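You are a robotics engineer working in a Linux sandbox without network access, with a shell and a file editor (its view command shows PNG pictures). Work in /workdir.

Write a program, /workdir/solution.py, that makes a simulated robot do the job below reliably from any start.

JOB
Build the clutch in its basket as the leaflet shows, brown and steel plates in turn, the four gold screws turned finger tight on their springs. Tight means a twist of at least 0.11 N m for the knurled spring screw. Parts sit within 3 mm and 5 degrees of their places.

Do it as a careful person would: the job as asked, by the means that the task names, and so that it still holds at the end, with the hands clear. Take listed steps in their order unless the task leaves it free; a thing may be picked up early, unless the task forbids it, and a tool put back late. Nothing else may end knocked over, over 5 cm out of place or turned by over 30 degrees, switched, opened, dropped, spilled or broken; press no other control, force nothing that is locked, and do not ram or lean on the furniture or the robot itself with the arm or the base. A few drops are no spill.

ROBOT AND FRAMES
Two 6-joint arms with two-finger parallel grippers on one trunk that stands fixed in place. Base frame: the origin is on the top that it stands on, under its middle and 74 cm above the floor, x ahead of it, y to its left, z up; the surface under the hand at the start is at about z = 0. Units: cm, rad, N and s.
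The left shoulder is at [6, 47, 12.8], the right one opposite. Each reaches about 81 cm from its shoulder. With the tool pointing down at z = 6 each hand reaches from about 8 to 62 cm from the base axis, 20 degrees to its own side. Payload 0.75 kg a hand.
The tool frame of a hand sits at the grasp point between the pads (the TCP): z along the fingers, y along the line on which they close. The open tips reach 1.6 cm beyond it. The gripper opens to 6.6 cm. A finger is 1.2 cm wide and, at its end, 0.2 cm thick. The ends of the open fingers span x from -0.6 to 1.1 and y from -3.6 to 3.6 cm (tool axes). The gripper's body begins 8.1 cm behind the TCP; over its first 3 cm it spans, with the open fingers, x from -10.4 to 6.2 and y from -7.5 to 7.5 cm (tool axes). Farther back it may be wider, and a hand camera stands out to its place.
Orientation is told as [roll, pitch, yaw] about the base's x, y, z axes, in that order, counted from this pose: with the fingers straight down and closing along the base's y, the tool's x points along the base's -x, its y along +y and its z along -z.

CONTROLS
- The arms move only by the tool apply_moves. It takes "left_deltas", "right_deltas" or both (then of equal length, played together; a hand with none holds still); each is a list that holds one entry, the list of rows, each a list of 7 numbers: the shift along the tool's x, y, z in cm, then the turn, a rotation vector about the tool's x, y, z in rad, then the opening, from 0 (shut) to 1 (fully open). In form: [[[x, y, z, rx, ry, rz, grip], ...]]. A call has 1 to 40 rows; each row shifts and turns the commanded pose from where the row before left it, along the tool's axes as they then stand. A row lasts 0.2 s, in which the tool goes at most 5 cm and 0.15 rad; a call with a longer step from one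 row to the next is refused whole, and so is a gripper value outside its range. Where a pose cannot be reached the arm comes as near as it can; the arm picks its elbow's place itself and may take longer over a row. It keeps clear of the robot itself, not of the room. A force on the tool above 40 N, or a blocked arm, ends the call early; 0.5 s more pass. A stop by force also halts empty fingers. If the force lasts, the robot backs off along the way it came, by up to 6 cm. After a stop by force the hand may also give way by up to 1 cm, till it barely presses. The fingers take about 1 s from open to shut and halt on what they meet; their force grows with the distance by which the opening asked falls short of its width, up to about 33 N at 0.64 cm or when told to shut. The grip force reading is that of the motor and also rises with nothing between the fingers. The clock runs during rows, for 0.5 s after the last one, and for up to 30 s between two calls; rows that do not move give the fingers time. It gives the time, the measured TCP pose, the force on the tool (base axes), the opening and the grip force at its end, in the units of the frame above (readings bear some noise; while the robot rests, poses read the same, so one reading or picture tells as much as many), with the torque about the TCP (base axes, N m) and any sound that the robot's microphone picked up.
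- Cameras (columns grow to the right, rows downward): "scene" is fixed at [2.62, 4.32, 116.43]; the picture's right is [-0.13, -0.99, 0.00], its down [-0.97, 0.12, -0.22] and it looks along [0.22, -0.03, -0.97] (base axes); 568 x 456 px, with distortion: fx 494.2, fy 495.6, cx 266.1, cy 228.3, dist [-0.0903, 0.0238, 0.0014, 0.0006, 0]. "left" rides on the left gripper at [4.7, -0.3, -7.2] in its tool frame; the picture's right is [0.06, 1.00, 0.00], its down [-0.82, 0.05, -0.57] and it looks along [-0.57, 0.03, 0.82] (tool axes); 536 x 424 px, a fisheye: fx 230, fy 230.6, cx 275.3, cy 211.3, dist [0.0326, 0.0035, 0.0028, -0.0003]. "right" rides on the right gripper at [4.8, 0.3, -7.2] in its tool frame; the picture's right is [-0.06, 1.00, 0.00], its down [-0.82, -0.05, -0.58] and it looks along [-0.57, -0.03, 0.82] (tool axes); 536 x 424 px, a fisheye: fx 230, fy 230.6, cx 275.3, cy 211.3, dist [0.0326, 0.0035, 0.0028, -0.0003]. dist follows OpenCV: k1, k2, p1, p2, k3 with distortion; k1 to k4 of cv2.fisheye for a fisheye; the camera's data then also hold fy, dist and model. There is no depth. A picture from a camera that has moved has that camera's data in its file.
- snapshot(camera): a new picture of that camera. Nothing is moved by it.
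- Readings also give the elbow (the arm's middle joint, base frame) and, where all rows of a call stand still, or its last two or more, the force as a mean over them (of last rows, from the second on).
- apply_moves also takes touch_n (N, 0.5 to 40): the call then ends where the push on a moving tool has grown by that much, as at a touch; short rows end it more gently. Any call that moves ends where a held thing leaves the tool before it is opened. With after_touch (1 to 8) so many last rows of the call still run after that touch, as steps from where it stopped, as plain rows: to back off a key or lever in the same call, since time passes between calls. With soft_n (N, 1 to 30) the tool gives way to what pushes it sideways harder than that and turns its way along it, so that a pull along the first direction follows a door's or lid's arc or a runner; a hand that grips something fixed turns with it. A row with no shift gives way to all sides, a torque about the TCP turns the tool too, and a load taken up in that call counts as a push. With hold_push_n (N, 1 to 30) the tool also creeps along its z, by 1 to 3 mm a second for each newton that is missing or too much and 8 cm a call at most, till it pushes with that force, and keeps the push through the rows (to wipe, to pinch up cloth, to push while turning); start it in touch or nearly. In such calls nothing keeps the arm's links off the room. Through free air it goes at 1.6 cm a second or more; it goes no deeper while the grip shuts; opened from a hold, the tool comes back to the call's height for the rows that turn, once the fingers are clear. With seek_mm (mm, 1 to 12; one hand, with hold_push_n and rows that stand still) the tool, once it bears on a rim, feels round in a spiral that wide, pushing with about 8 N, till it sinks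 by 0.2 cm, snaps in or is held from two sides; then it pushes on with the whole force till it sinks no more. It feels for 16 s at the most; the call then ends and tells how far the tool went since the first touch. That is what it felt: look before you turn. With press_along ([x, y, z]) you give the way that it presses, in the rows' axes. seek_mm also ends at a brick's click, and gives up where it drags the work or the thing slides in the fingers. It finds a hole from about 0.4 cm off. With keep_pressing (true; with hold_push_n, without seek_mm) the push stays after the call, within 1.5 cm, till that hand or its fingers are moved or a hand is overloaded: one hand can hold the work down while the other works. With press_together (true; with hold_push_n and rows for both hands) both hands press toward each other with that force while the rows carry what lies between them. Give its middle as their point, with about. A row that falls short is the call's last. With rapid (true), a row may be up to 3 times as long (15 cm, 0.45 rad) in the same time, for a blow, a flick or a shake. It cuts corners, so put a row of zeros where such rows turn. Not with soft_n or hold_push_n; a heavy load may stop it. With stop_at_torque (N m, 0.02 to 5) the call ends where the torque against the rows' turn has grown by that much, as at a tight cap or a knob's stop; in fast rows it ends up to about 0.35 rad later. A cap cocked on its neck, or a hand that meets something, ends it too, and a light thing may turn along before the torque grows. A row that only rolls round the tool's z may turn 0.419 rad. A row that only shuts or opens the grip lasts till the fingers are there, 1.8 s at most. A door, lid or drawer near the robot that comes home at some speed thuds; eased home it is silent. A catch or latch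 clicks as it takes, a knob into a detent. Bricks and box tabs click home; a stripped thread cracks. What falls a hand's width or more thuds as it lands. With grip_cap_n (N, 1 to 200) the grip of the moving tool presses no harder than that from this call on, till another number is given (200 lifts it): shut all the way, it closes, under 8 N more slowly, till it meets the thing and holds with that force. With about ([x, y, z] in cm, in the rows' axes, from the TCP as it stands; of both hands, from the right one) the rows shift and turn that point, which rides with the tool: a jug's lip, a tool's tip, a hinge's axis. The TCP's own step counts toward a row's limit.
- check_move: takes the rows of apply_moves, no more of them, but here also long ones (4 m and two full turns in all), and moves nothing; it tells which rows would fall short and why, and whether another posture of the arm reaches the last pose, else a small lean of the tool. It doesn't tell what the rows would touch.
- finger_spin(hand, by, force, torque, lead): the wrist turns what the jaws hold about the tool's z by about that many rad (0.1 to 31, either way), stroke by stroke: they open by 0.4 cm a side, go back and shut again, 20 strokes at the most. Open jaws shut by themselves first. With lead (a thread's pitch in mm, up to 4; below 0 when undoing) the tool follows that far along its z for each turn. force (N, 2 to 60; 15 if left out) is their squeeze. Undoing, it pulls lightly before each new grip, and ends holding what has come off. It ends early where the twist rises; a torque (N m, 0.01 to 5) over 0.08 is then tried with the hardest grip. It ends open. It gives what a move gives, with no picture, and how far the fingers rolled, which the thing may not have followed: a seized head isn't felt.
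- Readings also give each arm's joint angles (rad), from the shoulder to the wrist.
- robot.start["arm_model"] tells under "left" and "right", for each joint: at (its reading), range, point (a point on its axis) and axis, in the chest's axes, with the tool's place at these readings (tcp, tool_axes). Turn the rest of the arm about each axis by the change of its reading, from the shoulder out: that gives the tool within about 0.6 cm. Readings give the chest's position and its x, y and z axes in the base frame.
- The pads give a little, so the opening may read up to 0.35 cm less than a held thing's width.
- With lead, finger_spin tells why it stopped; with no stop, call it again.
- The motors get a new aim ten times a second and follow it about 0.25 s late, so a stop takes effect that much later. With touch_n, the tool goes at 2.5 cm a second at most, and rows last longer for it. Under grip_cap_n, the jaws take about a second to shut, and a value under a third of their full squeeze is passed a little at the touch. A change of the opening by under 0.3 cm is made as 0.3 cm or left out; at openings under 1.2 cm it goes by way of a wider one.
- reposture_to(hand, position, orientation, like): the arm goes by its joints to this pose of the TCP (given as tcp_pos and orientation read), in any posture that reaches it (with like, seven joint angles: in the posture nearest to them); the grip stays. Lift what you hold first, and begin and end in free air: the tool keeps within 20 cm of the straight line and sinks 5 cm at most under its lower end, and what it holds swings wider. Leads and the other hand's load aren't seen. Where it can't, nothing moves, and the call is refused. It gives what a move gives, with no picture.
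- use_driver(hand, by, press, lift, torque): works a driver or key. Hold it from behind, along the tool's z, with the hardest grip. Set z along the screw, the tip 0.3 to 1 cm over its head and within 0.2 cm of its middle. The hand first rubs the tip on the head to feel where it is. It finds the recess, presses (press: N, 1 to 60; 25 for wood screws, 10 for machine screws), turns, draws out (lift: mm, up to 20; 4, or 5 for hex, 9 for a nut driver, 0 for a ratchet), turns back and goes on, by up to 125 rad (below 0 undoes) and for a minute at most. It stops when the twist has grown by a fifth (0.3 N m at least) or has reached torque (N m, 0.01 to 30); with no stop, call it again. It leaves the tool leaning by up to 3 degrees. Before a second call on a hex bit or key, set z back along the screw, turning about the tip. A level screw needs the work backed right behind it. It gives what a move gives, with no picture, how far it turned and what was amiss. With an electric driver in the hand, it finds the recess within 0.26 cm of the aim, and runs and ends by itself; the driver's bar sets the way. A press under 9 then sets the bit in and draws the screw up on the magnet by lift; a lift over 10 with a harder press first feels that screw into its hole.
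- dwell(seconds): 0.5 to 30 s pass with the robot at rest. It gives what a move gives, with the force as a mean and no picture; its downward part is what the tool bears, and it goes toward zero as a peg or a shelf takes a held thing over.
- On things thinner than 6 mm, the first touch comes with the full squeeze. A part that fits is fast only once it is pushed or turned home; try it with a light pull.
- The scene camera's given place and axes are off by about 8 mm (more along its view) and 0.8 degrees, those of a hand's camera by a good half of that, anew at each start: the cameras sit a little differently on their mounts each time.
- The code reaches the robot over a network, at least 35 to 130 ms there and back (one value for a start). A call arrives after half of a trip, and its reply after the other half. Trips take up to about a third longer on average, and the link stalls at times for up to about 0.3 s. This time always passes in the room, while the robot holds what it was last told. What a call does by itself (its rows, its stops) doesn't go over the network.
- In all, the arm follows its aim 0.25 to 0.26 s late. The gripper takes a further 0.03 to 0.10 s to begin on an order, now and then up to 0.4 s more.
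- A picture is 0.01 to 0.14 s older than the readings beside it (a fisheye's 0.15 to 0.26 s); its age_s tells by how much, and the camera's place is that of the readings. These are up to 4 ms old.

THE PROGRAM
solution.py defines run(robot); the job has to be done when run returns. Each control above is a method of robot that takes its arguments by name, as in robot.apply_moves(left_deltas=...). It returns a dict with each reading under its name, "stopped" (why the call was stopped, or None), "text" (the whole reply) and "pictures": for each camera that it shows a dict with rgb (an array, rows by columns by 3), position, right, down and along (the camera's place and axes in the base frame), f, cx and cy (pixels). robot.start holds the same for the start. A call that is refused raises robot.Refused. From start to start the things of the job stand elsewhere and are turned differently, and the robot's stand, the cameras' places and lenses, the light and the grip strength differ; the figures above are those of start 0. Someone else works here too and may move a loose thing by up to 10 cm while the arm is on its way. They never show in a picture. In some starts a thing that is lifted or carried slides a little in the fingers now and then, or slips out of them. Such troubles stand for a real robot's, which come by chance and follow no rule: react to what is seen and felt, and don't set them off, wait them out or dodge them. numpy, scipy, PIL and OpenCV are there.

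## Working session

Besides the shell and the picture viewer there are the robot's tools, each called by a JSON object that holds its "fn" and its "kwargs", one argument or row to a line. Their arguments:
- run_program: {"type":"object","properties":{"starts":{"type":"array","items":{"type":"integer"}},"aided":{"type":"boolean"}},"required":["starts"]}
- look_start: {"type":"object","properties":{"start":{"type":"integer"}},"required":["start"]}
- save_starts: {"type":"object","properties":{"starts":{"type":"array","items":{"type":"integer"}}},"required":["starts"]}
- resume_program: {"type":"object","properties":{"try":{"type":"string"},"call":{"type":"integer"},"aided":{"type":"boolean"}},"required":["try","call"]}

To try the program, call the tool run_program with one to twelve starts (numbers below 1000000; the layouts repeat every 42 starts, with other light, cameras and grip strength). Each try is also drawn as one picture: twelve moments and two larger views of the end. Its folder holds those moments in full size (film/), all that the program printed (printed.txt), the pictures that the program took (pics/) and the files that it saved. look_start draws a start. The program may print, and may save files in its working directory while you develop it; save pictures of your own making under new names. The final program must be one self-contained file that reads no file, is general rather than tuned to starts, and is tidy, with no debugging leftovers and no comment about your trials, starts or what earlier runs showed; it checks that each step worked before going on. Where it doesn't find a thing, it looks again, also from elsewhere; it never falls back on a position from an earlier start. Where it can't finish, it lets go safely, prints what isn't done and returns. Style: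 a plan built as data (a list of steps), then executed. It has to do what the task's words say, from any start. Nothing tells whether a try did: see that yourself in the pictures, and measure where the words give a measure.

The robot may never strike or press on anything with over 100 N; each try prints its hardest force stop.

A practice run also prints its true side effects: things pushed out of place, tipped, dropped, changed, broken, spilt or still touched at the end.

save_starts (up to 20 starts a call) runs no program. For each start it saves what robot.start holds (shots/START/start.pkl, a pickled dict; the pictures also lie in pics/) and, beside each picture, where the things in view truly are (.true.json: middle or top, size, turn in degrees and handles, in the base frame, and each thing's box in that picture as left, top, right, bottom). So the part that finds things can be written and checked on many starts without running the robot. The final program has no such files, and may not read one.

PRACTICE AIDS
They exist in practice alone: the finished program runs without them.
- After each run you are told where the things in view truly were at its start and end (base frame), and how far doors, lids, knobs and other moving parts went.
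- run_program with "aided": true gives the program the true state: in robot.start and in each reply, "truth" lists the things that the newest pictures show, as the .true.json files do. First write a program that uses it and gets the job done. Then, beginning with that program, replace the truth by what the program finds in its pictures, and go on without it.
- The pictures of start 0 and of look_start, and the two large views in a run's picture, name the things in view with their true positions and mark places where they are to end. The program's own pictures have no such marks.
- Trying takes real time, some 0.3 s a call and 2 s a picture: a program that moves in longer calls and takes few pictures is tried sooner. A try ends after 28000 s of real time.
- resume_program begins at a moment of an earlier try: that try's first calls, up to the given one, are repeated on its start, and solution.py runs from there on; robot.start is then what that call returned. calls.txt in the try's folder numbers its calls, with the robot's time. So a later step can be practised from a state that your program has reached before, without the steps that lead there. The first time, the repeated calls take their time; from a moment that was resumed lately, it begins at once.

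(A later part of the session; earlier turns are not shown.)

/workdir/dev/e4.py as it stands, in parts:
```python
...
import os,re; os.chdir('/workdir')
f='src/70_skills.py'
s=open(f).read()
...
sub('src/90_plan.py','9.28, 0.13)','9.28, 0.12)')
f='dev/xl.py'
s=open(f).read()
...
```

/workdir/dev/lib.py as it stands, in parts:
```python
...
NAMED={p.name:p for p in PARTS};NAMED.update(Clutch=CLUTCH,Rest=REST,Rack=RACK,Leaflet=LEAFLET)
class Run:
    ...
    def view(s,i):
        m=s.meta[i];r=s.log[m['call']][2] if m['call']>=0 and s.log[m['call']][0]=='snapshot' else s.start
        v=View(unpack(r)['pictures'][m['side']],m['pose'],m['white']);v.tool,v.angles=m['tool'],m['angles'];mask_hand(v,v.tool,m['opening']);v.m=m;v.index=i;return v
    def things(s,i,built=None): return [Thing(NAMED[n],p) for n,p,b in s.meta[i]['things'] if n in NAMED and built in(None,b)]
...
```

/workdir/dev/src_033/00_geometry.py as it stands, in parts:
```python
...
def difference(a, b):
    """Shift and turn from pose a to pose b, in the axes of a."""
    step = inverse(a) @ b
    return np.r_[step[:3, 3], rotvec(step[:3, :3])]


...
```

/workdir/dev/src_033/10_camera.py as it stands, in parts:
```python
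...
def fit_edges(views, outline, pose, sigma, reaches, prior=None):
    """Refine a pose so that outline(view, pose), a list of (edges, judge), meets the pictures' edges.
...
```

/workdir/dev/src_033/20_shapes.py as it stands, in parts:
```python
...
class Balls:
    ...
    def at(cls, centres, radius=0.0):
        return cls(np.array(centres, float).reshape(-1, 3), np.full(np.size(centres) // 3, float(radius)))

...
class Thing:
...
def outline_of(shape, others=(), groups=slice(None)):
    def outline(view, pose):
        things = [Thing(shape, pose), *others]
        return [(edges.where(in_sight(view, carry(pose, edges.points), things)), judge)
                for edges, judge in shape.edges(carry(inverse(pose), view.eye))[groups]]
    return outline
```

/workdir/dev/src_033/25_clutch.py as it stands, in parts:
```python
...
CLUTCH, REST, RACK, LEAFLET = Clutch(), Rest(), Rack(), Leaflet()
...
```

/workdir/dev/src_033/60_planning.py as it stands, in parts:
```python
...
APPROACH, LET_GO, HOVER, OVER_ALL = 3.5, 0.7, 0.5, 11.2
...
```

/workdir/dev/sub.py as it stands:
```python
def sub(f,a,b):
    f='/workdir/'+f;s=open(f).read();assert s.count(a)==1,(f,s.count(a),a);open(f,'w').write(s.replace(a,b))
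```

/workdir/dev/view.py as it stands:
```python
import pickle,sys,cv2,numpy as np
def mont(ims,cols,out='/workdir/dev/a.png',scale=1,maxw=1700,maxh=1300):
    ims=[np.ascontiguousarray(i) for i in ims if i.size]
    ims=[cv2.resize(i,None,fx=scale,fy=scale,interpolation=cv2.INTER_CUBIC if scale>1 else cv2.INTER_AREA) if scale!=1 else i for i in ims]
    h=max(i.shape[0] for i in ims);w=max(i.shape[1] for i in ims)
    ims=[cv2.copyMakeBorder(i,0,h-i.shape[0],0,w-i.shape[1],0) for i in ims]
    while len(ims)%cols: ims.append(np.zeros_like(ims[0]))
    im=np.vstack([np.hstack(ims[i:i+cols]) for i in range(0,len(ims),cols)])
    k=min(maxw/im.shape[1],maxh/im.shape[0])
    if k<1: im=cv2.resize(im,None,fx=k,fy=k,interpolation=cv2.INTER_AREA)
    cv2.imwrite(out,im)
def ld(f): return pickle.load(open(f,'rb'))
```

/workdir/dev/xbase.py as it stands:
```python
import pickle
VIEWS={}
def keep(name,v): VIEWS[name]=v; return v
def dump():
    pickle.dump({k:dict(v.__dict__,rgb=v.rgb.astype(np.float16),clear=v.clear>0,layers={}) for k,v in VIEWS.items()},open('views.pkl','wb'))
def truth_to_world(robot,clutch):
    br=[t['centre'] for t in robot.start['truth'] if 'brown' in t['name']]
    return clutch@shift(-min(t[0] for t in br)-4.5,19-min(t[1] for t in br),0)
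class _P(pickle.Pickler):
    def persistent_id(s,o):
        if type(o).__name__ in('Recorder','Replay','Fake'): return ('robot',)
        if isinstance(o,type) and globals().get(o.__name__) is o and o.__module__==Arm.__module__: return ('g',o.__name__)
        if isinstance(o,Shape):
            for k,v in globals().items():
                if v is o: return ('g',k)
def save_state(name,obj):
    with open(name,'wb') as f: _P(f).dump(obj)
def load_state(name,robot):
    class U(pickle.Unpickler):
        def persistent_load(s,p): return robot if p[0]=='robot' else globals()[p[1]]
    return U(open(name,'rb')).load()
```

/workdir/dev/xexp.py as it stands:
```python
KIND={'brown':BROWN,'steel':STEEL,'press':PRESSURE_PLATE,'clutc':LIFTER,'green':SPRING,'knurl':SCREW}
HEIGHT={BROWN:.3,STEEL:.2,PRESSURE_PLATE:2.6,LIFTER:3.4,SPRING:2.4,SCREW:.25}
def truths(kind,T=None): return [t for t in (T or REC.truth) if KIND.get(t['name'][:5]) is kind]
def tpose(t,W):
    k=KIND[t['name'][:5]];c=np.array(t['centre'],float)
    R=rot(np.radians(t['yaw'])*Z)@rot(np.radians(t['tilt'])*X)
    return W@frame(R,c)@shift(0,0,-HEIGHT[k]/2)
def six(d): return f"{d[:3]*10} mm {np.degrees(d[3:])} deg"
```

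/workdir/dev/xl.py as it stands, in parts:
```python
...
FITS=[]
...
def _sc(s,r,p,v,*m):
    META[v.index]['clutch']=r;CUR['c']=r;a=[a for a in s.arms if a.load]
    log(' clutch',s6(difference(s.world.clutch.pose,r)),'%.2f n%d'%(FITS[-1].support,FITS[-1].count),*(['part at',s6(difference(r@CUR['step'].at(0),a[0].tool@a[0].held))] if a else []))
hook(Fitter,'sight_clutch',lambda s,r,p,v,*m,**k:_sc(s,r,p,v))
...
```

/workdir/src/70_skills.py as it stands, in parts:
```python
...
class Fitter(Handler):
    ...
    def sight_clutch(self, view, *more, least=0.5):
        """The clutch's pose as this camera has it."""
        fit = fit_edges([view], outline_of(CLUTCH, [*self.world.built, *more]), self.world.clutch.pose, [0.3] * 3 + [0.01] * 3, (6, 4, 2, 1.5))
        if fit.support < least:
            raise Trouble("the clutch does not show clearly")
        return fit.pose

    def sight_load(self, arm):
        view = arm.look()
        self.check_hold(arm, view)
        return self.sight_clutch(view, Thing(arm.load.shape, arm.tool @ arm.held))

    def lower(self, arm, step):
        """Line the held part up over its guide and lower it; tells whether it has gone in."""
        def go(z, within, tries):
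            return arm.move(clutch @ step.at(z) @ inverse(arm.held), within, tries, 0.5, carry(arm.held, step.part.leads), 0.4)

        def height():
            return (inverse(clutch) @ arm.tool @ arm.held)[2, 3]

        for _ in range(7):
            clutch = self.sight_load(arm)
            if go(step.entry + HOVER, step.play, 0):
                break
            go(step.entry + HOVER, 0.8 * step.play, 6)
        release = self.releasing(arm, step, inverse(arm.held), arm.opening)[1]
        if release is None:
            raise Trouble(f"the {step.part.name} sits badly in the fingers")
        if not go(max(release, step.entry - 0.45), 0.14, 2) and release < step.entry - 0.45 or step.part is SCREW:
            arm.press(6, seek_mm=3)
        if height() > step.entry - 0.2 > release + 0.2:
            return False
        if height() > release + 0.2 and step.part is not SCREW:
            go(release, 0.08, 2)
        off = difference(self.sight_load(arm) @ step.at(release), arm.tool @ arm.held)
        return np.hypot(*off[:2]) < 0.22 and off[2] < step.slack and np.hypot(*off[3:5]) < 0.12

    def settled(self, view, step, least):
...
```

```bash
cd /workdir/dev; cat > t23.py <<'EOF'
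from lib import *
import re
variants={'old':([0.3]*3+[0.01]*3,(6,4,2,1.5)),'narrow':([0.3]*3+[0.01]*3,(3,2,1.5)),'stiff':([0.15]*3+[0.004]*3,(6,4,2,1.5)),'both':([0.12]*3+[0.004]*3,(3,2,1.5))}
rows=[]
for name in sys.argv[1:]:
    r=Run(name)
    for i,m in enumerate(r.meta):
        if 'clutch' in m and m['load']:
            v=r.view(i);part=NAMED[m['load']];c=[t for t in r.things(i) if t.shape is CLUTCH][0].pose
            fit=m.get('fits');held=r.meta[i]['held']
            f=max(fit,key=lambda f:f[3]);more=[Thing(part,f[2])]
            o=outline_of(CLUTCH,[*r.things(i,True),*more]);res=[]
            for k,(sg,re_) in variants.items():
                ft=fit_edges([v],o,c,sg,re_);res.append((ft.support,difference(c,ft.pose)[:3]*10))
            rows.append((name,i,m['load'],res))
S=np.array([[x[0] for x in r[3]] for r in rows]);print(len(rows),'mean',S.mean(0),'low',(S<.7).sum(0))
for r in rows:
    s=[x[0] for x in r[3]]
    if max(s)-min(s)>.08 or min(s)<.68: print(r[0],r[1],r[2],' | '.join('%.2f %s'%(x[0],np.round(x[1],1)) for x in r[3]))
EOF
time python t23.py 036_start221 030_start18 036_start733 036_start166 034_start26 035_start41 2>&1 | cut -c1-200
```

```text
484 mean [0.892 0.894 0.892 0.894] low [6 2 4 1]
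036_start221 222 screw 0.64 [ 0.2  0.3 -1.6] | 0.89 [ 0.7 -0.3 -0.2] | 0.88 [ 0.6 -0.3 -0.2] | 0.87 [ 0.6 -0.3 -0.2]
036_start221 228 screw 0.66 [-0.3  0.1 -2. ] | 0.82 [ 0.3 -0.4 -0.2] | 0.58 [-0.4 -0.  -2.1] | 0.82 [ 0.3 -0.4 -0.1]
030_start18 102 pressure plate 0.63 [ 0.8 -0.6 -0.9] | 0.68 [ 0.3 -0.2 -1. ] | 0.70 [ 0.3 -0.2 -0.9] | 0.70 [ 0.3 -0.3 -0.9]
030_start18 202 screw 0.64 [-1.3 -1.7 -2.1] | 0.75 [-0.1 -0.3 -0. ] | 0.62 [-1.4 -1.6 -2.1] | 0.71 [-0.1 -0.4 -0. ]
030_start18 206 screw 0.55 [-1.2 -1.9 -2.3] | 0.73 [ 0.1 -0.7 -0.3] | 0.58 [-1.1 -1.8 -2.2] | 0.74 [ 0.1 -0.7 -0.3]
030_start18 210 screw 0.52 [-1.5 -1.  -1.8] | 0.67 [-0.1 -0.5 -0. ] | 0.51 [-1.5 -0.9 -1.7] | 0.67 [-0.1 -0.5 -0.1]
real	1m44.772s
user	1m43.064s
sys	0m0.582s
```

```bash
cd /workdir/dev; cat > e.py <<'EOF'
from sub import sub
sub('src/70_skills.py', """        fit = fit_edges([view], outline_of(CLUTCH, [*self.world.built, *more]), self.world.clutch.pose, [0.3] * 3 + [0.01] * 3, (6, 4, 2, 1.5))
        if fit.support < least:
""", """        outline = outline_of(CLUTCH, [*self.world.built, *more])
        fits = [fit_edges([view], outline, self.world.clutch.pose, [0.3] * 3 + [0.01] * 3, reaches) for reaches in ((6, 4, 2, 1.5), (3, 2, 1.5))]
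        fit = max(fits, key=lambda fit: fit.support)
        if fit.support < least:
""")
sub('src/70_skills.py', """        for _ in range(7):
            clutch = self.sight_load(arm)
            if go(step.entry + HOVER, step.play, 0):
""", """        def is_down(z, slack):
            off = difference(clutch @ step.at(z), arm.tool @ arm.held)
            return np.hypot(*off[:2]) < 0.22 and off[2] < slack and np.hypot(*off[3:5]) < 0.12

        for _ in range(7):
            clutch = self.sight_load(arm)
            if is_down(step.releases[0], step.slack / 2):
                return True
            if go(step.entry + HOVER, step.play, 0):
""")
sub('src/70_skills.py', """        off = difference(self.sight_load(arm) @ step.at(release), arm.tool @ arm.held)
        return np.hypot(*off[:2]) < 0.22 and off[2] < step.slack and np.hypot(*off[3:5]) < 0.12
""", """        clutch = self.sight_load(arm)
        return is_down(release, step.slack)
""")
sub('dev/xl.py', """'%.2f n%d'%(FITS[-1].support,FITS[-1].count)""", """'%.2f/%.2f n%d'%(FITS[-2].support,FITS[-1].support,FITS[-1].count)""")
EOF
python e.py; cd ..; python dev/build.py xbase xexp xl; python -c "
for k,l in ((19,10),(23,30),(29,6),(31,29),(37,35),(41,18)): print(42*k+l,end=' ')"
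```

```text
808 996 1224 1331 1589 1740 
```

{"fn": "run_program", "kwargs": {
  "starts": [808,996,1224,1331,1589,1740],
  "aided": true
}}

```text
start 808: the program ran to its end; ended at 2312 s after 1360 calls; force stops 0; side effects: none; picture: runs/037_start808/film.png
truly, at the start (base frame, cm): brown friction plate middle [23.5, 24.0, 1.5], turned -90.0 degrees; steel clutch plate middle [29.2, -10.6, 1.0], turned -90.0 degrees; brown friction plate middle [23.5, 40.0, 1.5], turned -90.0 degrees; steel clutch plate middle [14.8, -31.9, 0.3], turned -61.0 degrees; brown friction plate middle [39.5, 24.0, 1.5], turned -90.0 degrees; clutch lifter middle [40.7, -1.2, 1.7], turned -5.0 degrees; pressure plate middle [43.1, 45.0, 1.3], turned 142.0 degrees; green clutch spring middle [45.6, 4.3, 1.2], turned -155.0 degrees; green clutch spring middle [46.5, -1.5, 1.2], turned -153.0 degrees; green clutch spring middle [48.3, -26.2, 1.2], turned 104.0 degrees; green clutch spring middle [12.1, 0.1, 1.2], turned 160.0 degrees; knurled spring screw middle [44.6, -10.2, 1.4], turned 167.0 degrees; knurled spring screw middle [47.5, -39.7, 1.2], turned -106.0 degrees; knurled spring screw middle [6.5, -31.5, 1.2], turned 146.0 degrees; knurled spring screw middle [47.3, -30.8, 1.2], turned 161.0 degrees; leaflet middle [62.9, -2.8, 13.3], turned -90.0 degrees
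truly, at the end (base frame, cm): brown friction plate middle [28.0, 5.0, 4.8], turned 180.0 degrees; brown friction plate middle [28.0, 4.9, 5.8], turned -180.0 degrees; brown friction plate middle [28.0, 5.0, 5.3], turned -180.0 degrees; clutch lifter middle [28.0, 5.0, 6.3], turned -66.0 degrees; pressure plate middle [28.0, 5.0, 7.2], turned 90.0 degrees; green clutch spring middle [26.0, 6.9, 8.0], turned -175.0 degrees; green clutch spring middle [26.0, 3.0, 8.0], turned -154.0 degrees; green clutch spring middle [29.9, 3.1, 8.0], turned 180.0 degrees; green clutch spring middle [29.9, 6.9, 8.0], turned -155.0 degrees; knurled spring screw middle [29.9, 6.9, 9.4], turned -153.0 degrees; knurled spring screw middle [29.9, 3.1, 9.4], turned -63.0 degrees; knurled spring screw middle [26.1, 3.1, 9.4], turned 34.0 degrees; knurled spring screw middle [26.1, 6.9, 9.4], turned 51.0 degrees
lifter: the lifter is not where it was
lifter: the lifter is not where it was
t 2311.9 MB 550
calls 1360 pics 242 cpu 129

start 996: the program ran to its end; ended at 2413 s after 1392 calls; force stops 0; side effects: none; picture: runs/037_start996/film.png
truly, at the start (base frame, cm): brown friction plate middle [28.5, 19.0, 1.5], turned -90.0 degrees; steel clutch plate middle [28.5, -19.0, 1.4], turned -90.0 degrees; brown friction plate middle [28.5, 35.0, 1.5], turned -90.0 degrees; steel clutch plate middle [21.7, -37.8, 0.9], turned -94.0 degrees; brown friction plate middle [44.5, 19.0, 1.5], turned -90.0 degrees; clutch lifter middle [53.0, -28.3, 1.0], turned -147.0 degrees; pressure plate middle [44.0, 43.5, 1.3], turned -154.0 degrees; green clutch spring middle [52.6, -23.2, 1.2], turned -62.0 degrees; green clutch spring middle [16.4, -16.0, 1.2], turned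 20.0 degrees; green clutch spring middle [37.0, -26.7, 1.2], turned 125.0 degrees; green clutch spring middle [46.9, 8.1, 1.2], turned 3.0 degrees; knurled spring screw middle [48.0, -5.2, 1.2], turned -122.0 degrees; knurled spring screw middle [38.3, -40.8, 1.2], turned -41.0 degrees; knurled spring screw middle [53.2, -34.6, 1.2], turned -87.0 degrees; knurled spring screw middle [41.6, -30.0, 1.2], turned 162.0 degrees; leaflet middle [65.4, 2.2, 13.3], turned -89.0 degrees
truly, at the end (base frame, cm): brown friction plate middle [33.0, 0.0, 4.8], turned 180.0 degrees; brown friction plate middle [33.0, 0.1, 5.8], turned 180.0 degrees; brown friction plate middle [33.0, 0.0, 5.3], turned -180.0 degrees; clutch lifter middle [33.0, 0.0, 6.3], turned -14.0 degrees; pressure plate middle [33.0, 0.0, 7.2], turned 90.0 degrees; green clutch spring middle [34.9, -1.9, 8.0], turned -3.0 degrees; green clutch spring middle [31.1, 1.9, 8.0], turned 48.0 degrees; green clutch spring middle [31.1, -1.9, 8.0], turned 167.0 degrees; green clutch spring middle [35.0, 1.9, 8.0], turned -56.0 degrees; knurled spring screw middle [34.9, 1.9, 9.4], turned -163.0 degrees; knurled spring screw middle [34.9, -1.9, 9.4], turned -88.0 degrees; knurled spring screw middle [31.1, -1.9, 9.4], turned 66.0 degrees; knurled spring screw middle [31.1, 1.9, 9.4], turned -81.0 degrees
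screw 2: the screw has swung in the fingers
screw 3: the screw has swung in the fingers
t 2412.7 MB 549
calls 1392 pics 225 cpu 122

start 1224: the program ran to its end; ended at 2463 s after 1385 calls; force stops 0; side effects: none; picture: runs/037_start1224/film.png
truly, at the start (base frame, cm): brown friction plate middle [28.5, 19.0, 1.5], turned -90.0 degrees; steel clutch plate middle [22.7, -19.4, 1.0], turned -93.0 degrees; brown friction plate middle [28.5, 35.0, 1.5], turned -90.0 degrees; steel clutch plate middle [22.6, -37.6, 1.0], turned -85.0 degrees; brown friction plate middle [44.5, 19.0, 1.5], turned -90.0 degrees; clutch lifter middle [38.6, -38.0, 1.7], turned -4.0 degrees; pressure plate middle [46.8, 38.8, 1.3], turned 157.0 degrees; green clutch spring middle [66.2, -26.4, 1.2], turned 172.0 degrees; green clutch spring middle [18.5, 0.6, 1.2], turned 143.0 degrees; green clutch spring middle [43.6, -10.3, 1.2], turned 121.0 degrees; green clutch spring middle [61.9, -24.9, 1.2], turned -176.0 degrees; knurled spring screw middle [29.6, -17.2, 1.2], turned -75.0 degrees; knurled spring screw middle [53.6, -12.2, 1.2], turned 29.0 degrees; knurled spring screw middle [41.2, -21.4, 1.2], turned -80.0 degrees; knurled spring screw middle [29.3, -11.0, 0.9], turned -162.0 degrees; leaflet middle [66.5, 0.1, 13.3], turned -87.0 degrees
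truly, at the end (base frame, cm): brown friction plate middle [33.0, 0.0, 4.8], turned 180.0 degrees; brown friction plate middle [32.9, 0.0, 5.8], turned 180.0 degrees; brown friction plate middle [33.0, 0.0, 5.3], turned -180.0 degrees; clutch lifter middle [33.0, 0.0, 6.3], turned 33.0 degrees; pressure plate middle [33.0, 0.0, 7.2], turned 90.0 degrees; green clutch spring middle [34.9, -1.9, 8.0], turned -96.0 degrees; green clutch spring middle [34.9, 2.0, 8.0], turned 107.0 degrees; green clutch spring middle [31.1, 1.9, 8.0], turned -165.0 degrees; green clutch spring middle [31.1, -1.9, 8.0], turned 170.0 degrees; knurled spring screw middle [31.1, 1.9, 9.4], turned -178.0 degrees; knurled spring screw middle [31.1, -1.9, 9.4], turned 24.0 degrees; knurled spring screw middle [34.9, -1.9, 9.4], turned -51.0 degrees; knurled spring screw middle [34.9, 1.9, 9.4], turned -24.0 degrees
screw 3: the fingers missed the screw
screw 3: the screw has swung in the fingers
screw 4: the screw has swung in the fingers
screw 4: the screw has swung in the fingers
screw 4: the screw has swung in the fingers
screw 4: the screw has swung in the fingers
t 2463.2 MB 547
calls 1385 pics 237 cpu 152

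start 1331: the program ran to its end; ended at 2389 s after 1333 calls; force stops 0; side effects: none; picture: runs/037_start1331/film.png
truly, at the start (base frame, cm): brown friction plate middle [23.5, 14.0, 1.5], turned -90.0 degrees; steel clutch plate middle [23.5, -24.0, 1.4], turned -90.0 degrees; brown friction plate middle [23.5, 30.0, 1.5], turned -90.0 degrees; steel clutch plate middle [25.1, -41.0, 1.4], turned -93.0 degrees; brown friction plate middle [39.5, 14.0, 1.5], turned -90.0 degrees; clutch lifter middle [32.7, -20.1, 1.7], turned 117.0 degrees; pressure plate middle [41.2, 40.8, 1.3], turned -130.0 degrees; green clutch spring middle [45.2, 1.3, 1.2], turned 177.0 degrees; green clutch spring middle [38.6, -25.8, 1.2], turned -88.0 degrees; green clutch spring middle [47.1, -33.6, 1.2], turned 84.0 degrees; green clutch spring middle [9.5, -25.4, 1.2], turned 133.0 degrees; knurled spring screw middle [16.7, -19.7, 1.2], turned 59.0 degrees; knurled spring screw middle [27.7, -41.1, 0.9], turned 139.0 degrees; knurled spring screw middle [40.4, -6.6, 1.2], turned -109.0 degrees; knurled spring screw middle [39.8, -48.7, 1.2], turned -85.0 degrees; leaflet middle [59.7, -4.1, 13.3], turned -84.0 degrees
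truly, at the end (base frame, cm): brown friction plate middle [28.0, -5.0, 4.8], turned -90.0 degrees; brown friction plate middle [28.0, -5.0, 5.8], turned 180.0 degrees; brown friction plate middle [28.0, -5.0, 5.3], turned -90.0 degrees; clutch lifter middle [28.0, -5.0, 6.3], turned -33.0 degrees; pressure plate middle [28.0, -5.0, 7.2], turned 180.0 degrees; green clutch spring middle [29.8, -3.1, 8.0], turned -172.0 degrees; green clutch spring middle [26.1, -3.2, 8.0], turned -11.0 degrees; green clutch spring middle [29.9, -7.0, 8.0], turned 171.0 degrees; green clutch spring middle [26.1, -7.0, 8.0], turned 113.0 degrees; knurled spring screw middle [26.1, -3.1, 9.4], turned -179.0 degrees; knurled spring screw middle [29.9, -6.9, 9.4], turned 3.0 degrees; knurled spring screw middle [29.9, -3.1, 9.4], turned -10.0 degrees; knurled spring screw middle [26.1, -6.9, 9.4], turned -75.0 degrees
lifter: the lifter is not where it was
lifter: the lifter is not where it was
screw 3: the fingers missed the screw
screw 4: the fingers missed the screw
t 2389.2 MB 546
calls 1333 pics 239 cpu 147

start 1589: the program ran to its end; ended at 2395 s after 1354 calls; force stops 0; side effects: none; picture: runs/037_start1589/film.png
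truly, at the start (base frame, cm): brown friction plate middle [28.5, 19.0, 1.5], turned -90.0 degrees; steel clutch plate middle [28.5, -19.0, 1.4], turned -90.0 degrees; brown friction plate middle [28.5, 35.0, 1.5], turned -90.0 degrees; steel clutch plate middle [34.8, -35.6, 0.9], turned -94.0 degrees; brown friction plate middle [44.5, 19.0, 1.5], turned -90.0 degrees; clutch lifter middle [48.2, 1.1, 1.7], turned 114.0 degrees; pressure plate middle [42.9, 36.7, 1.3], turned -86.0 degrees; green clutch spring middle [44.6, -5.2, 1.2], turned -113.0 degrees; green clutch spring middle [14.5, -17.6, 1.2], turned -128.0 degrees; green clutch spring middle [8.7, -26.3, 1.2], turned -42.0 degrees; green clutch spring middle [37.2, -16.9, 1.2], turned -40.0 degrees; knurled spring screw middle [30.0, -7.7, 2.1], turned -1.0 degrees; knurled spring screw middle [30.0, -27.9, 0.9], turned 56.0 degrees; knurled spring screw middle [51.8, -18.2, 1.2], turned 48.0 degrees; knurled spring screw middle [40.1, -3.8, 2.1], turned -69.0 degrees; leaflet middle [63.9, -5.5, 13.3], turned -88.0 degrees
truly, at the end (base frame, cm): brown friction plate middle [33.0, 0.0, 4.8], turned -180.0 degrees; brown friction plate middle [33.0, 0.0, 5.8], turned 180.0 degrees; brown friction plate middle [33.0, 0.0, 5.3], turned 180.0 degrees; clutch lifter middle [33.0, 0.0, 6.3], turned 116.0 degrees; pressure plate middle [33.0, 0.0, 7.2], turned 180.0 degrees; green clutch spring middle [34.9, 1.9, 8.0], turned -105.0 degrees; green clutch spring middle [31.1, -1.9, 8.0], turned -145.0 degrees; green clutch spring middle [34.8, -1.9, 8.0], turned -161.0 degrees; green clutch spring middle [31.0, 1.9, 8.0], turned 18.0 degrees; knurled spring screw middle [34.9, 1.9, 9.4], turned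 -30.0 degrees; knurled spring screw middle [31.1, -1.9, 9.4], turned 116.0 degrees; knurled spring screw middle [31.1, 1.9, 9.4], turned -130.0 degrees; knurled spring screw middle [34.9, -1.9, 9.4], turned 28.0 degrees
tightening screw 2: the left arm was stopped: stopped in row 4 (left hand): the held thing left the tool; the commanded pose is now the measured one
screw 4: the right arm was stopped: stopped in row 8 (right hand): the held thing left the tool; the commanded pose is now the measured one
t 2395.1 MB 546
calls 1354 pics 229 cpu 173

start 1740: the program ran to its end; ended at 2593 s after 1495 calls; force stops 0; side effects: none; picture: runs/037_start1740/film.png
truly, at the start (base frame, cm): brown friction plate middle [23.5, 9.0, 1.5], turned -90.0 degrees; steel clutch plate middle [18.6, -25.5, 0.8], turned -97.0 degrees; brown friction plate middle [23.5, 25.0, 1.5], turned -90.0 degrees; steel clutch plate middle [23.5, -45.0, 1.4], turned -90.0 degrees; brown friction plate middle [39.5, 9.0, 1.5], turned -90.0 degrees; clutch lifter middle [37.4, -27.5, 1.7], turned -12.0 degrees; pressure plate middle [44.0, 31.2, 1.3], turned -170.0 degrees; green clutch spring middle [45.2, -21.6, 1.2], turned -166.0 degrees; green clutch spring middle [32.6, -57.1, 1.2], turned -131.0 degrees; green clutch spring middle [41.3, -15.3, 1.2], turned 83.0 degrees; green clutch spring middle [56.9, -42.7, 1.2], turned -87.0 degrees; knurled spring screw middle [38.4, -9.3, 0.9], turned -23.0 degrees; knurled spring screw middle [23.8, -54.2, 1.2], turned -42.0 degrees; knurled spring screw middle [24.2, -36.0, 1.4], turned 21.0 degrees; knurled spring screw middle [15.4, -18.4, 1.0], turned -166.0 degrees; leaflet middle [61.0, -13.9, 13.3], turned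 -90.0 degrees
truly, at the end (base frame, cm): brown friction plate middle [28.0, -10.0, 4.8], turned 0.0 degrees; brown friction plate middle [28.0, -10.0, 5.3], turned 90.0 degrees; brown friction plate middle [28.0, -10.0, 5.8], turned 180.0 degrees; clutch lifter middle [28.0, -10.0, 6.3], turned 56.0 degrees; pressure plate middle [28.0, -9.9, 7.2], turned 90.0 degrees; green clutch spring middle [26.1, -8.1, 8.0], turned -90.0 degrees; green clutch spring middle [29.9, -11.9, 8.0], turned -11.0 degrees; green clutch spring middle [29.8, -8.1, 8.0], turned 95.0 degrees; green clutch spring middle [26.1, -11.8, 8.0], turned -38.0 degrees; knurled spring screw middle [29.9, -8.1, 9.4], turned -154.0 degrees; knurled spring screw middle [29.9, -11.9, 9.4], turned -166.0 degrees; knurled spring screw middle [26.1, -11.9, 9.4], turned -169.0 degrees; knurled spring screw middle [26.1, -8.1, 9.4], turned -169.0 degrees
second brown plate: the fingers missed the brown plate
third brown plate: the left arm was stopped: stopped in row 6 (left hand): the held thing left the tool; the commanded pose is now the measured one
lifter: the lifter does not go in
t 2593.0 MB 546
calls 1495 pics 248 cpu 135
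```

```bash
cd /workdir/runs; echo == 1224; sed -n '/===== screw 3/,/===== tightening screw 3/p;/===== screw 4/,/INSERT/p' 037_start1224/log.txt | grep -v "clutch\|anchor" | cut -c1-170; echo == 996; sed -n '/===== screw 2/,/INSERT/p;/===== screw 3/,/INSERT/p' 037_start996/log.txt | grep -v "clutch\|anchor" | cut -c1-170
```

```text
== 1224
[991 v193] ===== screw 3 t 1697.3 cpu 114
[999 v195] locate screw [ 42.  -21.    0.8] score 0.94 truth err [ 0.2 -0.2  0.6] tilt 180/180 yaw -80
[999 v195] route 8.3 hand_to_hand
[999 v195] PICK screw right [ 42.  -21.    0.8] slope 0.00 upper False table False open 2.2
[1003 v196] spot (-0.4 -0.4 -0.9 mm|-0.3 -0.5 0.0) 0.93 0.93 n76 truth err [-0.2  0.1  1.5] tilt 180/179 yaw -80
[1012 v196] TROUBLE the fingers missed the screw in ['fetch', 'g', 'pick', 'g', 'grasp'] 0.93 0.93 n76
[1022 v198] locate screw [ 54.3 -11.7   0.9] score 0.93 truth err [-0.1 -0.2  1.5] tilt 180/179 yaw 29
[1022 v198] route 8.8 hand_to_hand
[1022 v198] PICK screw right [ 54.3 -11.7   0.9] slope 0.13 upper False table False open 2.2
[1026 v199] spot (-0.2 0.2 -0.3 mm|0.4 0.6 0.0) 0.90 0.89 n81 truth err [ 0.  -0.   1.7] tilt 180/180 yaw 29
[1035 v199] grasp right w 0.37 of 0.58 miss (2.5 0.6 -0.9 mm|-0.5 1.0 -0.1)
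[1037 v200] hold (-3.4 0.5 -3.6 mm|-0.4 34.2 -0.2) w 0.37 [162] max 0.74 n53 truth err [ 3.2  2.5 -0.8] tilt 180/146 yaw 29
[1037 v200] HAND OVER at [ 40. -10.  17.] axis [0.  0.9 0.5]
[1039 v201] hold (0.1 0.2 0.1 mm|-0.2 -0.4 -0.2) w 0.37 [162] max 0.69 n33 truth err [2.2 2.8 3.6] tilt 87/62 yaw 21
[1044 v202] spot (2.6 0.3 -2.5 mm|23.2 23.2 -0.6) [26] max 0.84 n74 truth err [-0.9  0.5  1.2] tilt 87/87 yaw 21
[1044 v202] TROUBLE the screw has swung in the fingers in ['advance', 'pass_on', 'g', 'hand_over', 'take_from'] [26] max 0.84 n74
[1048 v202] HAND OVER at [ 20. -10.  24.] axis [0.7 0.7 0. ]
[1052 v203] hold (4.7 0.0 1.6 mm|1.4 -1.6 -0.2) w 0.37 [162] max 0.72 n53 truth err [1.1 2.8 0.8] tilt 90/90 yaw 132
[1058 v204] spot (0.7 1.0 0.1 mm|-0.6 -1.4 -0.0) [26] max 0.83 n74 truth err [1.6 2.4 1.8] tilt 90/90 yaw 132
[1060 v205] spot (-0.3 0.6 -0.5 mm|0.9 0.3 -0.0) 0.84 0.83 n63 truth err [1.  2.2 1.2] tilt 90/89 yaw 132
[1065 v205] grasp left w 1.43 of 1.62 miss (-0.3 -0.4 -0.1 mm|-0.3 0.5 0.4)
[1072 v206] hold (0.8 -0.0 -1.6 mm|1.6 -0.1 -0.1) w 1.43 [9] max 0.82 n56 truth err [0.3 1.7 0.5] tilt 90/88 yaw 132
[1072 v206] INSERT left slope 0.12
[1074 v207] hold (0.9 -0.1 -1.5 mm|-0.1 -1.5 0.1) w 1.43 [9] max 0.80 n55 truth err [ 0.3 -0.4  0.3] tilt 1/1 yaw -17
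[1077 v208] hold (-0.1 0.1 -0.1 mm|-0.6 2.2 0.0) w 1.43 [9] max 0.78 n54 truth err [-0.2 -1.   0.3] tilt 2/2 yaw -17
[1084 v209] hold (-0.1 0.1 0.2 mm|-1.1 -0.6 0.1) w 1.43 [9] max 0.78 n55 truth err [ 0.  -0.1  0.1] tilt 2/2 yaw -17
[1087 v210] hold (-0.0 -0.0 0.1 mm|0.5 -0.5 -0.0) w 1.43 [9] max 0.73 n54 truth err [ 0.  -0.5  0.8] tilt 1/1 yaw -17
[1090 v210] press (0.1 -0.3 2.0 mm|-2.2 -1.2 -0.6) None
[1091 v211] hold (-0.2 0.0 1.9 mm|0.1 1.1 -0.0) w 1.43 [9] max 0.84 n55 truth err [ 0.2 -0.7  0.6] tilt 0/2 yaw -15
[1091 v211] lowered True
[1097 v212] settled (-0.3 0.0 0.8 mm|0.0 0.8 -0.0) 0.90 0.90 n62 truth err [-0.3 -0.   0.9] tilt 0/1 yaw -15
[1097 v212] ===== tightening screw 3 t 1893.5 cpu 127
[1179 v213] ===== screw 4 t 2046.3 cpu 128
[1185 v215] locate screw [ 42.  -21.1   0.8] score 0.94 truth err [0.4 0.2 0.6] tilt 180/180 yaw -72
[1185 v215] route 8.5 hand_to_hand
[1185 v215] PICK screw right [ 42.  -21.1   0.8] slope 0.01 upper False table False open 2.2
[1189 v216] spot (-0.2 -0.0 -0.7 mm|-0.1 -0.5 0.0) 0.97 0.97 n77 truth err [0.2 0.2 1.3] tilt 180/179 yaw -72
[1197 v216] grasp right w 0.37 of 0.58 miss (0.9 -0.6 0.6 mm|0.3 0.9 -0.5)
[1199 v217] hold (0.2 0.1 0.6 mm|-1.1 8.4 -0.1) w 0.37 [9] max 0.78 n55 truth err [1.2 1.6 1.2] tilt 179/172 yaw -72
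[1199 v217] HAND OVER at [20. 10. 24.] axis [-0.7  0.7  0. ]
[1201 v218] hold (1.5 0.0 -1.3 mm|-0.4 13.1 -0.2) w 0.37 [162] max 0.78 n41 truth err [2.9 3.8 2.8] tilt 94/84 yaw 41
[1207 v219] spot (-3.9 2.9 -2.4 mm|-3.9 -8.3 -0.1) [26] max 0.69 n71 truth err [ 1.6 -1.3 -0.3] tilt 94/88 yaw 41
[1209 v220] spot (0.2 -0.2 0.5 mm|-3.2 -7.4 -0.1) 0.63 0.64 n67 truth err [ 1.3 -0.9 -0.2] tilt 94/91 yaw 41
[1209 v220] TROUBLE the screw has swung in the fingers in ['advance', 'pass_on', 'g', 'hand_over', 'take_from'] 0.63 0.64 n67
[1213 v220] HAND OVER at [20. 10. 24.] axis [-0.7  0.7  0. ]
[1216 v221] hold (0.2 -0.1 -0.2 mm|-0.4 17.6 0.0) w 0.37 [162] max 0.80 n45 truth err [3.9 3.8 3.1] tilt 91/82 yaw 44
[1222 v222] spot (-4.5 -0.7 -2.7 mm|-10.0 -18.5 -0.5) [26] max 0.96 n72 truth err [ 0.1 -0.2  1.4] tilt 91/92 yaw 44
[1222 v222] TROUBLE the screw has swung in the fingers in ['advance', 'pass_on', 'g', 'hand_over', 'take_from'] [26] max 0.96 n72
[1226 v222] HAND OVER at [20. 10. 24.] axis [-0.7  0.7  0. ]
[1229 v223] hold (0.4 0.1 -1.4 mm|-0.1 27.4 -0.1) w 0.37 [162] max 0.79 n50 truth err [4.1 4.4 4.9] tilt 89/77 yaw 49
[1235 v224] spot (-6.8 0.6 -2.5 mm|-13.5 -22.9 -0.8) [26] max 0.82 n73 truth err [ 0.2 -0.5  2. ] tilt 89/90 yaw 49
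[1235 v224] TROUBLE the screw has swung in the fingers in ['advance', 'pass_on', 'g', 'hand_over', 'take_from'] [26] max 0.82 n73
[1238 v224] HAND OVER at [ 40. -10.  24.] axis [0.  0.9 0.5]
[1241 v225] hold (-0.0 0.2 -2.0 mm|-1.0 14.0 -0.3) w 0.37 [162] max 0.82 n51 truth err [2.3 0.6 7.2] tilt 63/48 yaw 16
[1247 v226] spot (-3.9 1.1 -5.2 mm|-6.5 -13.3 -0.5) [26] max 0.86 n72 truth err [-0.3  0.4 -0.1] tilt 63/62 yaw 16
[1247 v226] TROUBLE the screw has swung in the fingers in ['advance', 'pass_on', 'g', 'hand_over', 'take_from'] [26] max 0.86 n72
[1251 v226] HAND OVER at [ 40. -10.  24.] axis [0. 1. 0.]
[1254 v227] hold (-0.1 0.1 0.3 mm|0.7 -2.8 -0.1) w 0.37 [9] max 0.80 n53 truth err [2.3 4.7 0.5] tilt 88/89 yaw 176
[1260 v228] spot (-2.3 1.0 -4.8 mm|1.8 0.5 0.0) [26] max 0.88 n75 truth err [0.3 0.8 0.3] tilt 88/88 yaw 176
[1262 v229] spot (0.2 0.3 -0.8 mm|0.8 -0.4 0.0) 0.79 0.79 n66 truth err [ 0.2  0.  -0. ] tilt 88/87 yaw 176
[1266 v229] grasp left w 1.43 of 1.62 miss (1.2 -0.1 0.8 mm|-0.0 0.2 -0.1)
[1273 v230] hold (-0.6 -0.1 -0.6 mm|0.5 -0.9 -0.1) w 1.43 [9] max 0.86 n59 truth err [-0.7  0.3  0.4] tilt 87/88 yaw 175
[1273 v230] INSERT left slope 0.31
== 996
[822 v173] ===== screw 2 t 1367.7 cpu 89
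[830 v175] locate screw [ 41.6 -30.1   0.9] score 0.98 truth err [-0.   0.6  1.8] tilt 180/180 yaw 162
[830 v175] route 8.2 hand_to_hand
[830 v175] PICK screw right [ 41.6 -30.1   0.9] slope 0.01 upper False table False open 2.2
[834 v176] spot (-0.1 -0.3 -0.9 mm|-0.1 0.3 0.0) 0.95 0.95 n77 truth err [0.  0.3 2.7] tilt 180/180 yaw 162
[842 v176] grasp right w 0.38 of 0.58 miss (-0.0 -0.4 0.5 mm|0.1 1.0 0.0)
[844 v177] hold (0.1 0.2 0.0 mm|-0.5 0.9 -0.0) w 0.38 [9] max 0.71 n58 truth err [0.1 0.3 2.5] tilt 179/179 yaw 162
[844 v177] HAND OVER at [ 30. -10.  17.] axis [-0.7  0.7  0. ]
[846 v178] hold (2.2 -0.3 1.7 mm|-0.0 30.9 0.1) w 0.38 [162] max 0.74 n59 truth err [ 6.1  0.5 -0.1] tilt 90/98 yaw -133
[853 v179] spot (4.6 -4.2 3.0 mm|15.8 27.2 -0.3) [26] max 0.75 n74 truth err [-0.3  1.4  0.8] tilt 89/90 yaw -133
[853 v179] TROUBLE the screw has swung in the fingers in ['advance', 'pass_on', 'g', 'hand_over', 'take_from'] [26] max 0.75 n74
[857 v179] HAND OVER at [40. 10. 24.] axis [0. 1. 0.]
[860 v180] hold (-0.8 0.3 -3.7 mm|-0.1 -1.0 -0.1) w 0.38 [162] max 0.75 n50 truth err [ 0.3  1.9 -0.6] tilt 89/89 yaw -2
[867 v181] spot (5.7 -0.5 0.4 mm|0.4 1.0 -0.0) [26] max 0.85 n71 truth err [0.7 1.2 0.1] tilt 89/88 yaw -4
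[869 v182] spot (0.9 -0.0 -0.2 mm|0.2 -0.8 0.0) 0.84 0.85 n63 truth err [0.7 1.  0. ] tilt 89/89 yaw -4
[873 v182] grasp left w 1.44 of 1.62 miss (-0.0 -1.2 0.4 mm|-0.2 0.2 0.1)
[880 v183] hold (0.9 -0.2 -0.8 mm|-0.4 -0.1 0.0) w 1.44 [9] max 0.82 n55 truth err [1.  1.1 0.3] tilt 89/89 yaw -6
[880 v183] INSERT left slope 0.01
[1013 v193] ===== screw 3 t 1715.7 cpu 102
[1021 v195] locate screw [ 53.3 -34.7   0.9] score 0.99 truth err [0.7 0.7 2.2] tilt 180/179 yaw -87
[1021 v195] route 8.3 hand_to_hand
[1021 v195] PICK screw right [ 53.3 -34.7   0.9] slope 0.01 upper False table False open 2.2
[1025 v196] spot (-0.2 -0.1 -0.8 mm|-0.2 0.1 0.0) 0.91 0.91 n78 truth err [0.9 0.6 3. ] tilt 180/180 yaw -87
[1031 v196] grasp right w 0.38 of 0.58 miss (0.5 0.1 -0.4 mm|0.1 0.5 0.1)
[1033 v197] hold (-2.3 0.7 -1.4 mm|0.9 25.3 0.5) w 0.38 [162] max 0.80 n58 truth err [2.7 0.7 1.3] tilt 180/155 yaw -88
[1033 v197] HAND OVER at [ 40. -10.  17.] axis [0.  0.9 0.5]
[1035 v198] hold (3.3 -0.7 1.8 mm|-0.3 0.7 0.3) w 0.38 [162] max 0.76 n37 truth err [ 2.8 -0.8  5.7] tilt 84/61 yaw 17
[1042 v199] spot (6.3 -1.6 -1.5 mm|6.9 23.4 0.2) [26] max 0.82 n65 truth err [0.2 0.8 1.6] tilt 84/83 yaw 17
[1042 v199] TROUBLE the screw has swung in the fingers in ['advance', 'pass_on', 'g', 'hand_over', 'take_from'] [26] max 0.82 n65
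[1046 v199] HAND OVER at [20. 10. 24.] axis [-0.7  0.7  0. ]
[1049 v200] hold (-0.1 -0.3 -0.7 mm|1.4 -0.9 0.2) w 0.38 [9] max 0.75 n57 truth err [0.2 2.6 0.9] tilt 90/88 yaw -133
[1056 v201] spot (1.5 -1.2 -0.4 mm|1.1 1.4 0.1) [26] max 0.94 n73 truth err [-0.9 -0.1  1.1] tilt 90/88 yaw -132
[1058 v202] spot (-0.3 0.1 -0.3 mm|0.6 -0.8 -0.0) 0.87 0.87 n63 truth err [-0.4 -0.1  1. ] tilt 90/89 yaw -132
[1064 v202] grasp left w 1.44 of 1.62 miss (0.6 0.2 0.2 mm|0.2 -0.4 0.1)
[1071 v203] hold (0.5 0.0 -0.8 mm|-1.3 -0.6 0.1) w 1.44 [9] max 0.76 n55 truth err [ 0.2  0.5 -0.5] tilt 90/90 yaw -132
[1071 v203] INSERT left slope 0.14
```

```bash
cd /workdir/runs; echo == 1589; grep -n -B7 -A12 "held thing left" 037_start1589/log.txt | cut -c1-200; echo == 1331; grep -n -B4 -A5 "fingers missed" 037_start1331/log.txt | cut -c1-170; echo == 1740;  grep -n -B5 -A6 "fingers missed" 037_start1740/log.txt | cut -c1-170
```

```text
== 1589
326-[905 v189] stroke made 297 res 0 tw 0.11 turned 299 gf 33.2 off [ 1.3 -1.8  0.6] 
327-[911 v189] stroke made 297 res 0 tw 0.01 turned 299 gf 33.2 off [ 0.8 -0.  -0.9] 
328-[915 v189] stroke made 297 res 0 tw 0.02 turned 299 gf 33.7 off [ 0.6 -0.5  0.1] 
329-[917 v189] TROUBLE the left arm was stopped: stopped in row 5 (left hand): the torque grew by the amount asked; the commanded pose is now the measured one in ['tighten', 'g', 'stroke', 'wind', 'pl
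330-[920 v189] stroke made 88 res 1 tw -0.31 turned 85 gf 32.9 off [ 0.4 -0.2  0.9] 
331-[924 v189] stroke made 90 res 0 tw 0.14 turned 4 gf 33.2 off [ 0.6 -0.2  1.6] 
332-[929 v189] stroke made 90 res 0 tw 0.20 turned 1 gf 33.3 off [ 0.4  0.  -1.2] 
333:[931 v189] TROUBLE the left arm was stopped: stopped in row 4 (left hand): the held thing left the tool; the commanded pose is now the measured one in ['tighten', 'g', 'stroke', 'wind', 'play'] 0.
334-[940 v190]  clutch (0.1 0.4 -0.3 mm|0.4 -0.0 -0.0) 0.78/0.79 n192
335-[946 v190] TROUBLE the left arm was stopped: stopped in row 4 (left hand): the torque grew by the amount asked; the commanded pose is now the measured one in ['tighten', 'g', 'stroke', 'wind', 'pl
336-[949 v190] stroke made 58 res 1 tw -0.20 turned 0 gf 32.8 off [ 0.8  0.4 -0.4] 
337-[953 v190] stroke made 90 res 0 tw 0.19 turned 1 gf 33.0 off [ 0.6  0.5 -0.1] 
338-[957 v190] stroke made 90 res 0 tw 0.21 turned 0 gf 33.2 off [0.3 0.  0.4] 
339-[961 v190] stroke made 90 res 0 tw 0.25 turned 1 gf 32.9 off [ 0.2 -0.6  0.8] 
340-[966 v190] stroke made 90 res 0 tw 0.23 turned 0 gf 32.8 off [ 0.8  0.7 -0.7] 
341-[970 v190] stroke made 90 res 0 tw 0.20 turned 0 gf 33.6 off [-0.5  0.2 -0.2] 
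342-[971 v190] ===== screw 3 t 1645.7 cpu 130
343-[978 v192] locate screw [ 28.9 -27.8   0.9] score 0.77 truth err [-0.  -0.9  0.8] tilt 98/97 yaw 56
344-[990 v196] locate screw [ 28.8 -27.7   1. ] score 0.83 truth err [-0.4  0.1  1.2] tilt 98/96 yaw 56
345-[990 v196] route 16.6 hand_to_hand
--
389-[1133 v208] ===== screw 4 t 1969.2 cpu 159
390-[1135 v208] anchor left True moved [-1.9 -0.3 -1.4]
391-[1140 v210] locate screw [11.8  0.2  0.9] score 0.86 truth err [-0.5  0.2 -0.8] tilt 97/96 yaw -119
392-[1140 v210] route 11.2 hand_to_hand
393-[1140 v210] PICK screw right [11.8  0.2  0.9] slope 0.29 upper False table False open 2.2
394-[1146 v211] spot (0.2 2.4 -0.8 mm|-1.6 1.2 -0.1) 0.94 0.92 n79 truth err [-0.5  0.8  1.7] tilt 97/94 yaw -119
395-[1153 v211] grasp right w 0.36 of 0.58 miss (-0.5 -0.5 -2.6 mm|-0.9 0.4 0.0)
396:[1154 v211] TROUBLE the right arm was stopped: stopped in row 8 (right hand): the held thing left the tool; the commanded pose is now the measured one in ['rise', 'g', 'move', 'follow', 'play'] 0.
397-[1161 v211] anchor left True moved [-1.3  0.1 -1.6]
398-[1181 v217] loose [('screw', 13.2, -1.9, 1.1)] fixtures ['Leaflet', 'Rest', 'Rest', 'Rest', 'Rest', 'Rest', 'Rack']
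399-[1189 v219] locate screw [13.  -1.9  0.8] score 0.86 truth err [-1.3 -0.5 -1.6] tilt 97/98 yaw 157
400-[1189 v219] route 10.9 hand_to_hand
401-[1189 v219] PICK screw left [13.  -1.9  0.8] slope 0.16 upper False table False open 2.2
402-[1195 v220] spot (1.7 -1.9 -0.3 mm|1.5 2.0 0.3) 0.65 0.54 n69 truth err [ 1.  -1.  -0.5] tilt 97/97 yaw 157
403-[1203 v220] grasp left w 0.36 of 0.58 miss (-1.1 1.2 -3.0 mm|-0.0 0.3 -0.1)
404-[1205 v221] hold (-1.6 0.1 0.4 mm|0.1 -1.6 -0.9) w 0.36 [9] max 0.78 n63 truth err [ 0.3 -0.3 -0.4] tilt 98/96 yaw 137
405-[1205 v221] HAND OVER at [30. 10. 17.] axis [-0.4 -0.4  0.8]
406-[1207 v222] hold (-0.2 -0.1 1.1 mm|-0.2 0.4 1.1) w 0.36 [9] max 0.88 n77 truth err [0.9 0.6 0.7] tilt 35/33 yaw 6
407-[1213 v223] spot (1.5 2.5 -0.3 mm|-2.3 -0.2 0.0) [26] max 0.89 n68 truth err [-0.6  0.3  1.1] tilt 35/36 yaw 5
408-[1215 v224] spot (-0.0 0.9 -0.5 mm|-0.2 -0.4 0.0) 0.89 0.89 n62 truth err [-0.9 -0.   1.1] tilt 35/36 yaw 5
== 1331
337-[976 v201] locate screw [ 28.4 -41.5   1. ] score 0.77 truth err [ 0.6 -0.8  1.9] tilt 97/99 yaw 139
338-[976 v201] route 14.0 hand_to_hand
339-[976 v201] PICK screw right [ 28.4 -41.5   1. ] slope 0.58 upper False table False open 2.2
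340-[981 v202] spot (3.9 -2.7 0.1 mm|-0.6 -1.5 -0.2) 0.49 0.74 n97 truth err [ 3.3 -2.6  5.2] tilt 97/100 yaw 139
341:[989 v202] TROUBLE the fingers missed the screw in ['fetch', 'g', 'pick', 'g', 'grasp'] 0.49 0.74 n97
342-[992 v202] anchor left True moved [-1.7  0.5 -0.5]
343-[999 v204] locate screw [ 40.1 -49.5   0.9] score 0.94 truth err [1.4 0.3 1.4] tilt 180/180 yaw -85
344-[999 v204] route 9.0 hand_to_hand
345-[999 v204] PICK screw right [ 40.1 -49.5   0.9] slope 0.00 upper False table False open 2.2
346-[1003 v205] spot (0.2 0.0 -0.6 mm|0.3 0.3 0.0) 0.91 0.91 n76 truth err [1.1 0.3 2. ] tilt 180/180 yaw -85
--
387-[1150 v222] locate screw [ 28.4 -41.2   1. ] score 0.78 truth err [ 0.9 -0.3  1.6] tilt 97/95 yaw 139
388-[1150 v222] route 15.7 hand_to_hand
389-[1150 v222] PICK screw right [ 28.4 -41.2   1. ] slope 0.60 upper False table False open 2.2
390-[1154 v223] spot (1.0 -1.0 -0.1 mm|-0.9 2.8 0.2) 0.51 0.58 n83 truth err [ 1.5 -0.9  2.8] tilt 97/95 yaw 139
391:[1162 v223] TROUBLE the fingers missed the screw in ['fetch', 'g', 'pick', 'g', 'grasp'] 0.51 0.58 n83
392-[1172 v225] locate screw [ 28.6 -40.6   0.8] score 0.83 truth err [ 2.1  0.7 -0.8] tilt 97/91 yaw 133
393-[1184 v229] locate screw [ 28.5 -40.7   1. ] score 0.76 truth err [1.  0.4 1.8] tilt 97/95 yaw 133
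394-[1184 v229] route 15.9 hand_to_hand
395-[1184 v229] PICK screw right [ 28.5 -40.7   1. ] slope 0.58 upper False table False open 2.2
396-[1188 v230] spot (-0.6 1.0 0.5 mm|0.4 -0.1 -0.0) 0.68 0.66 n105 truth err [1.1 0.9 0.6] tilt 97/95 yaw 133
== 1740
40-[193 v58] anchor left True moved [-2.6  0.6 -1.2]
41-[198 v60] locate brown plate [38.3  9.4  1.5] score 0.86 truth err [ 0.8 -0.7  0.2] tilt 0/0 yaw -90
42-[198 v60] route 1.9 direct
43-[198 v60] PICK brown plate left [38.3  9.4  1.5] slope 0.01 upper True table False open 3.6
44-[202 v61] spot (-0.2 0.2 -0.1 mm|-0.2 -0.4 -0.0) 0.85 0.85 n129 truth err [ 0.7 -0.5  0.1] tilt 0/0 yaw -90
45:[212 v61] TROUBLE the fingers missed the brown plate in ['fetch', 'g', 'pick', 'g', 'grasp'] 0.85 0.85 n129
46-[222 v63] locate brown plate [22.1 25.3  1.5] score 0.87 truth err [ 0.9 -0.  -0. ] tilt 0/0 yaw -90
47-[222 v63] route 2.6 direct
48-[222 v63] PICK brown plate left [22.1 25.3  1.5] slope 0.15 upper True table False open 3.6
49-[226 v64] spot (-0.1 -0.3 0.2 mm|0.0 -0.3 0.2) 0.79 0.79 n128 truth err [ 0.8 -0.3  0.2] tilt 0/0 yaw -90
50-[233 v64] grasp left w 1.89 of 1.97 miss (1.3 -0.6 -0.3 mm|0.8 -0.4 0.2)
51-[235 v65] hold (0.3 0.1 -0.2 mm|-0.3 0.3 -1.3) w 1.89 [9] max 0.81 n93 truth err [0.2 0.1 0.9] tilt 0/0 yaw -92
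```

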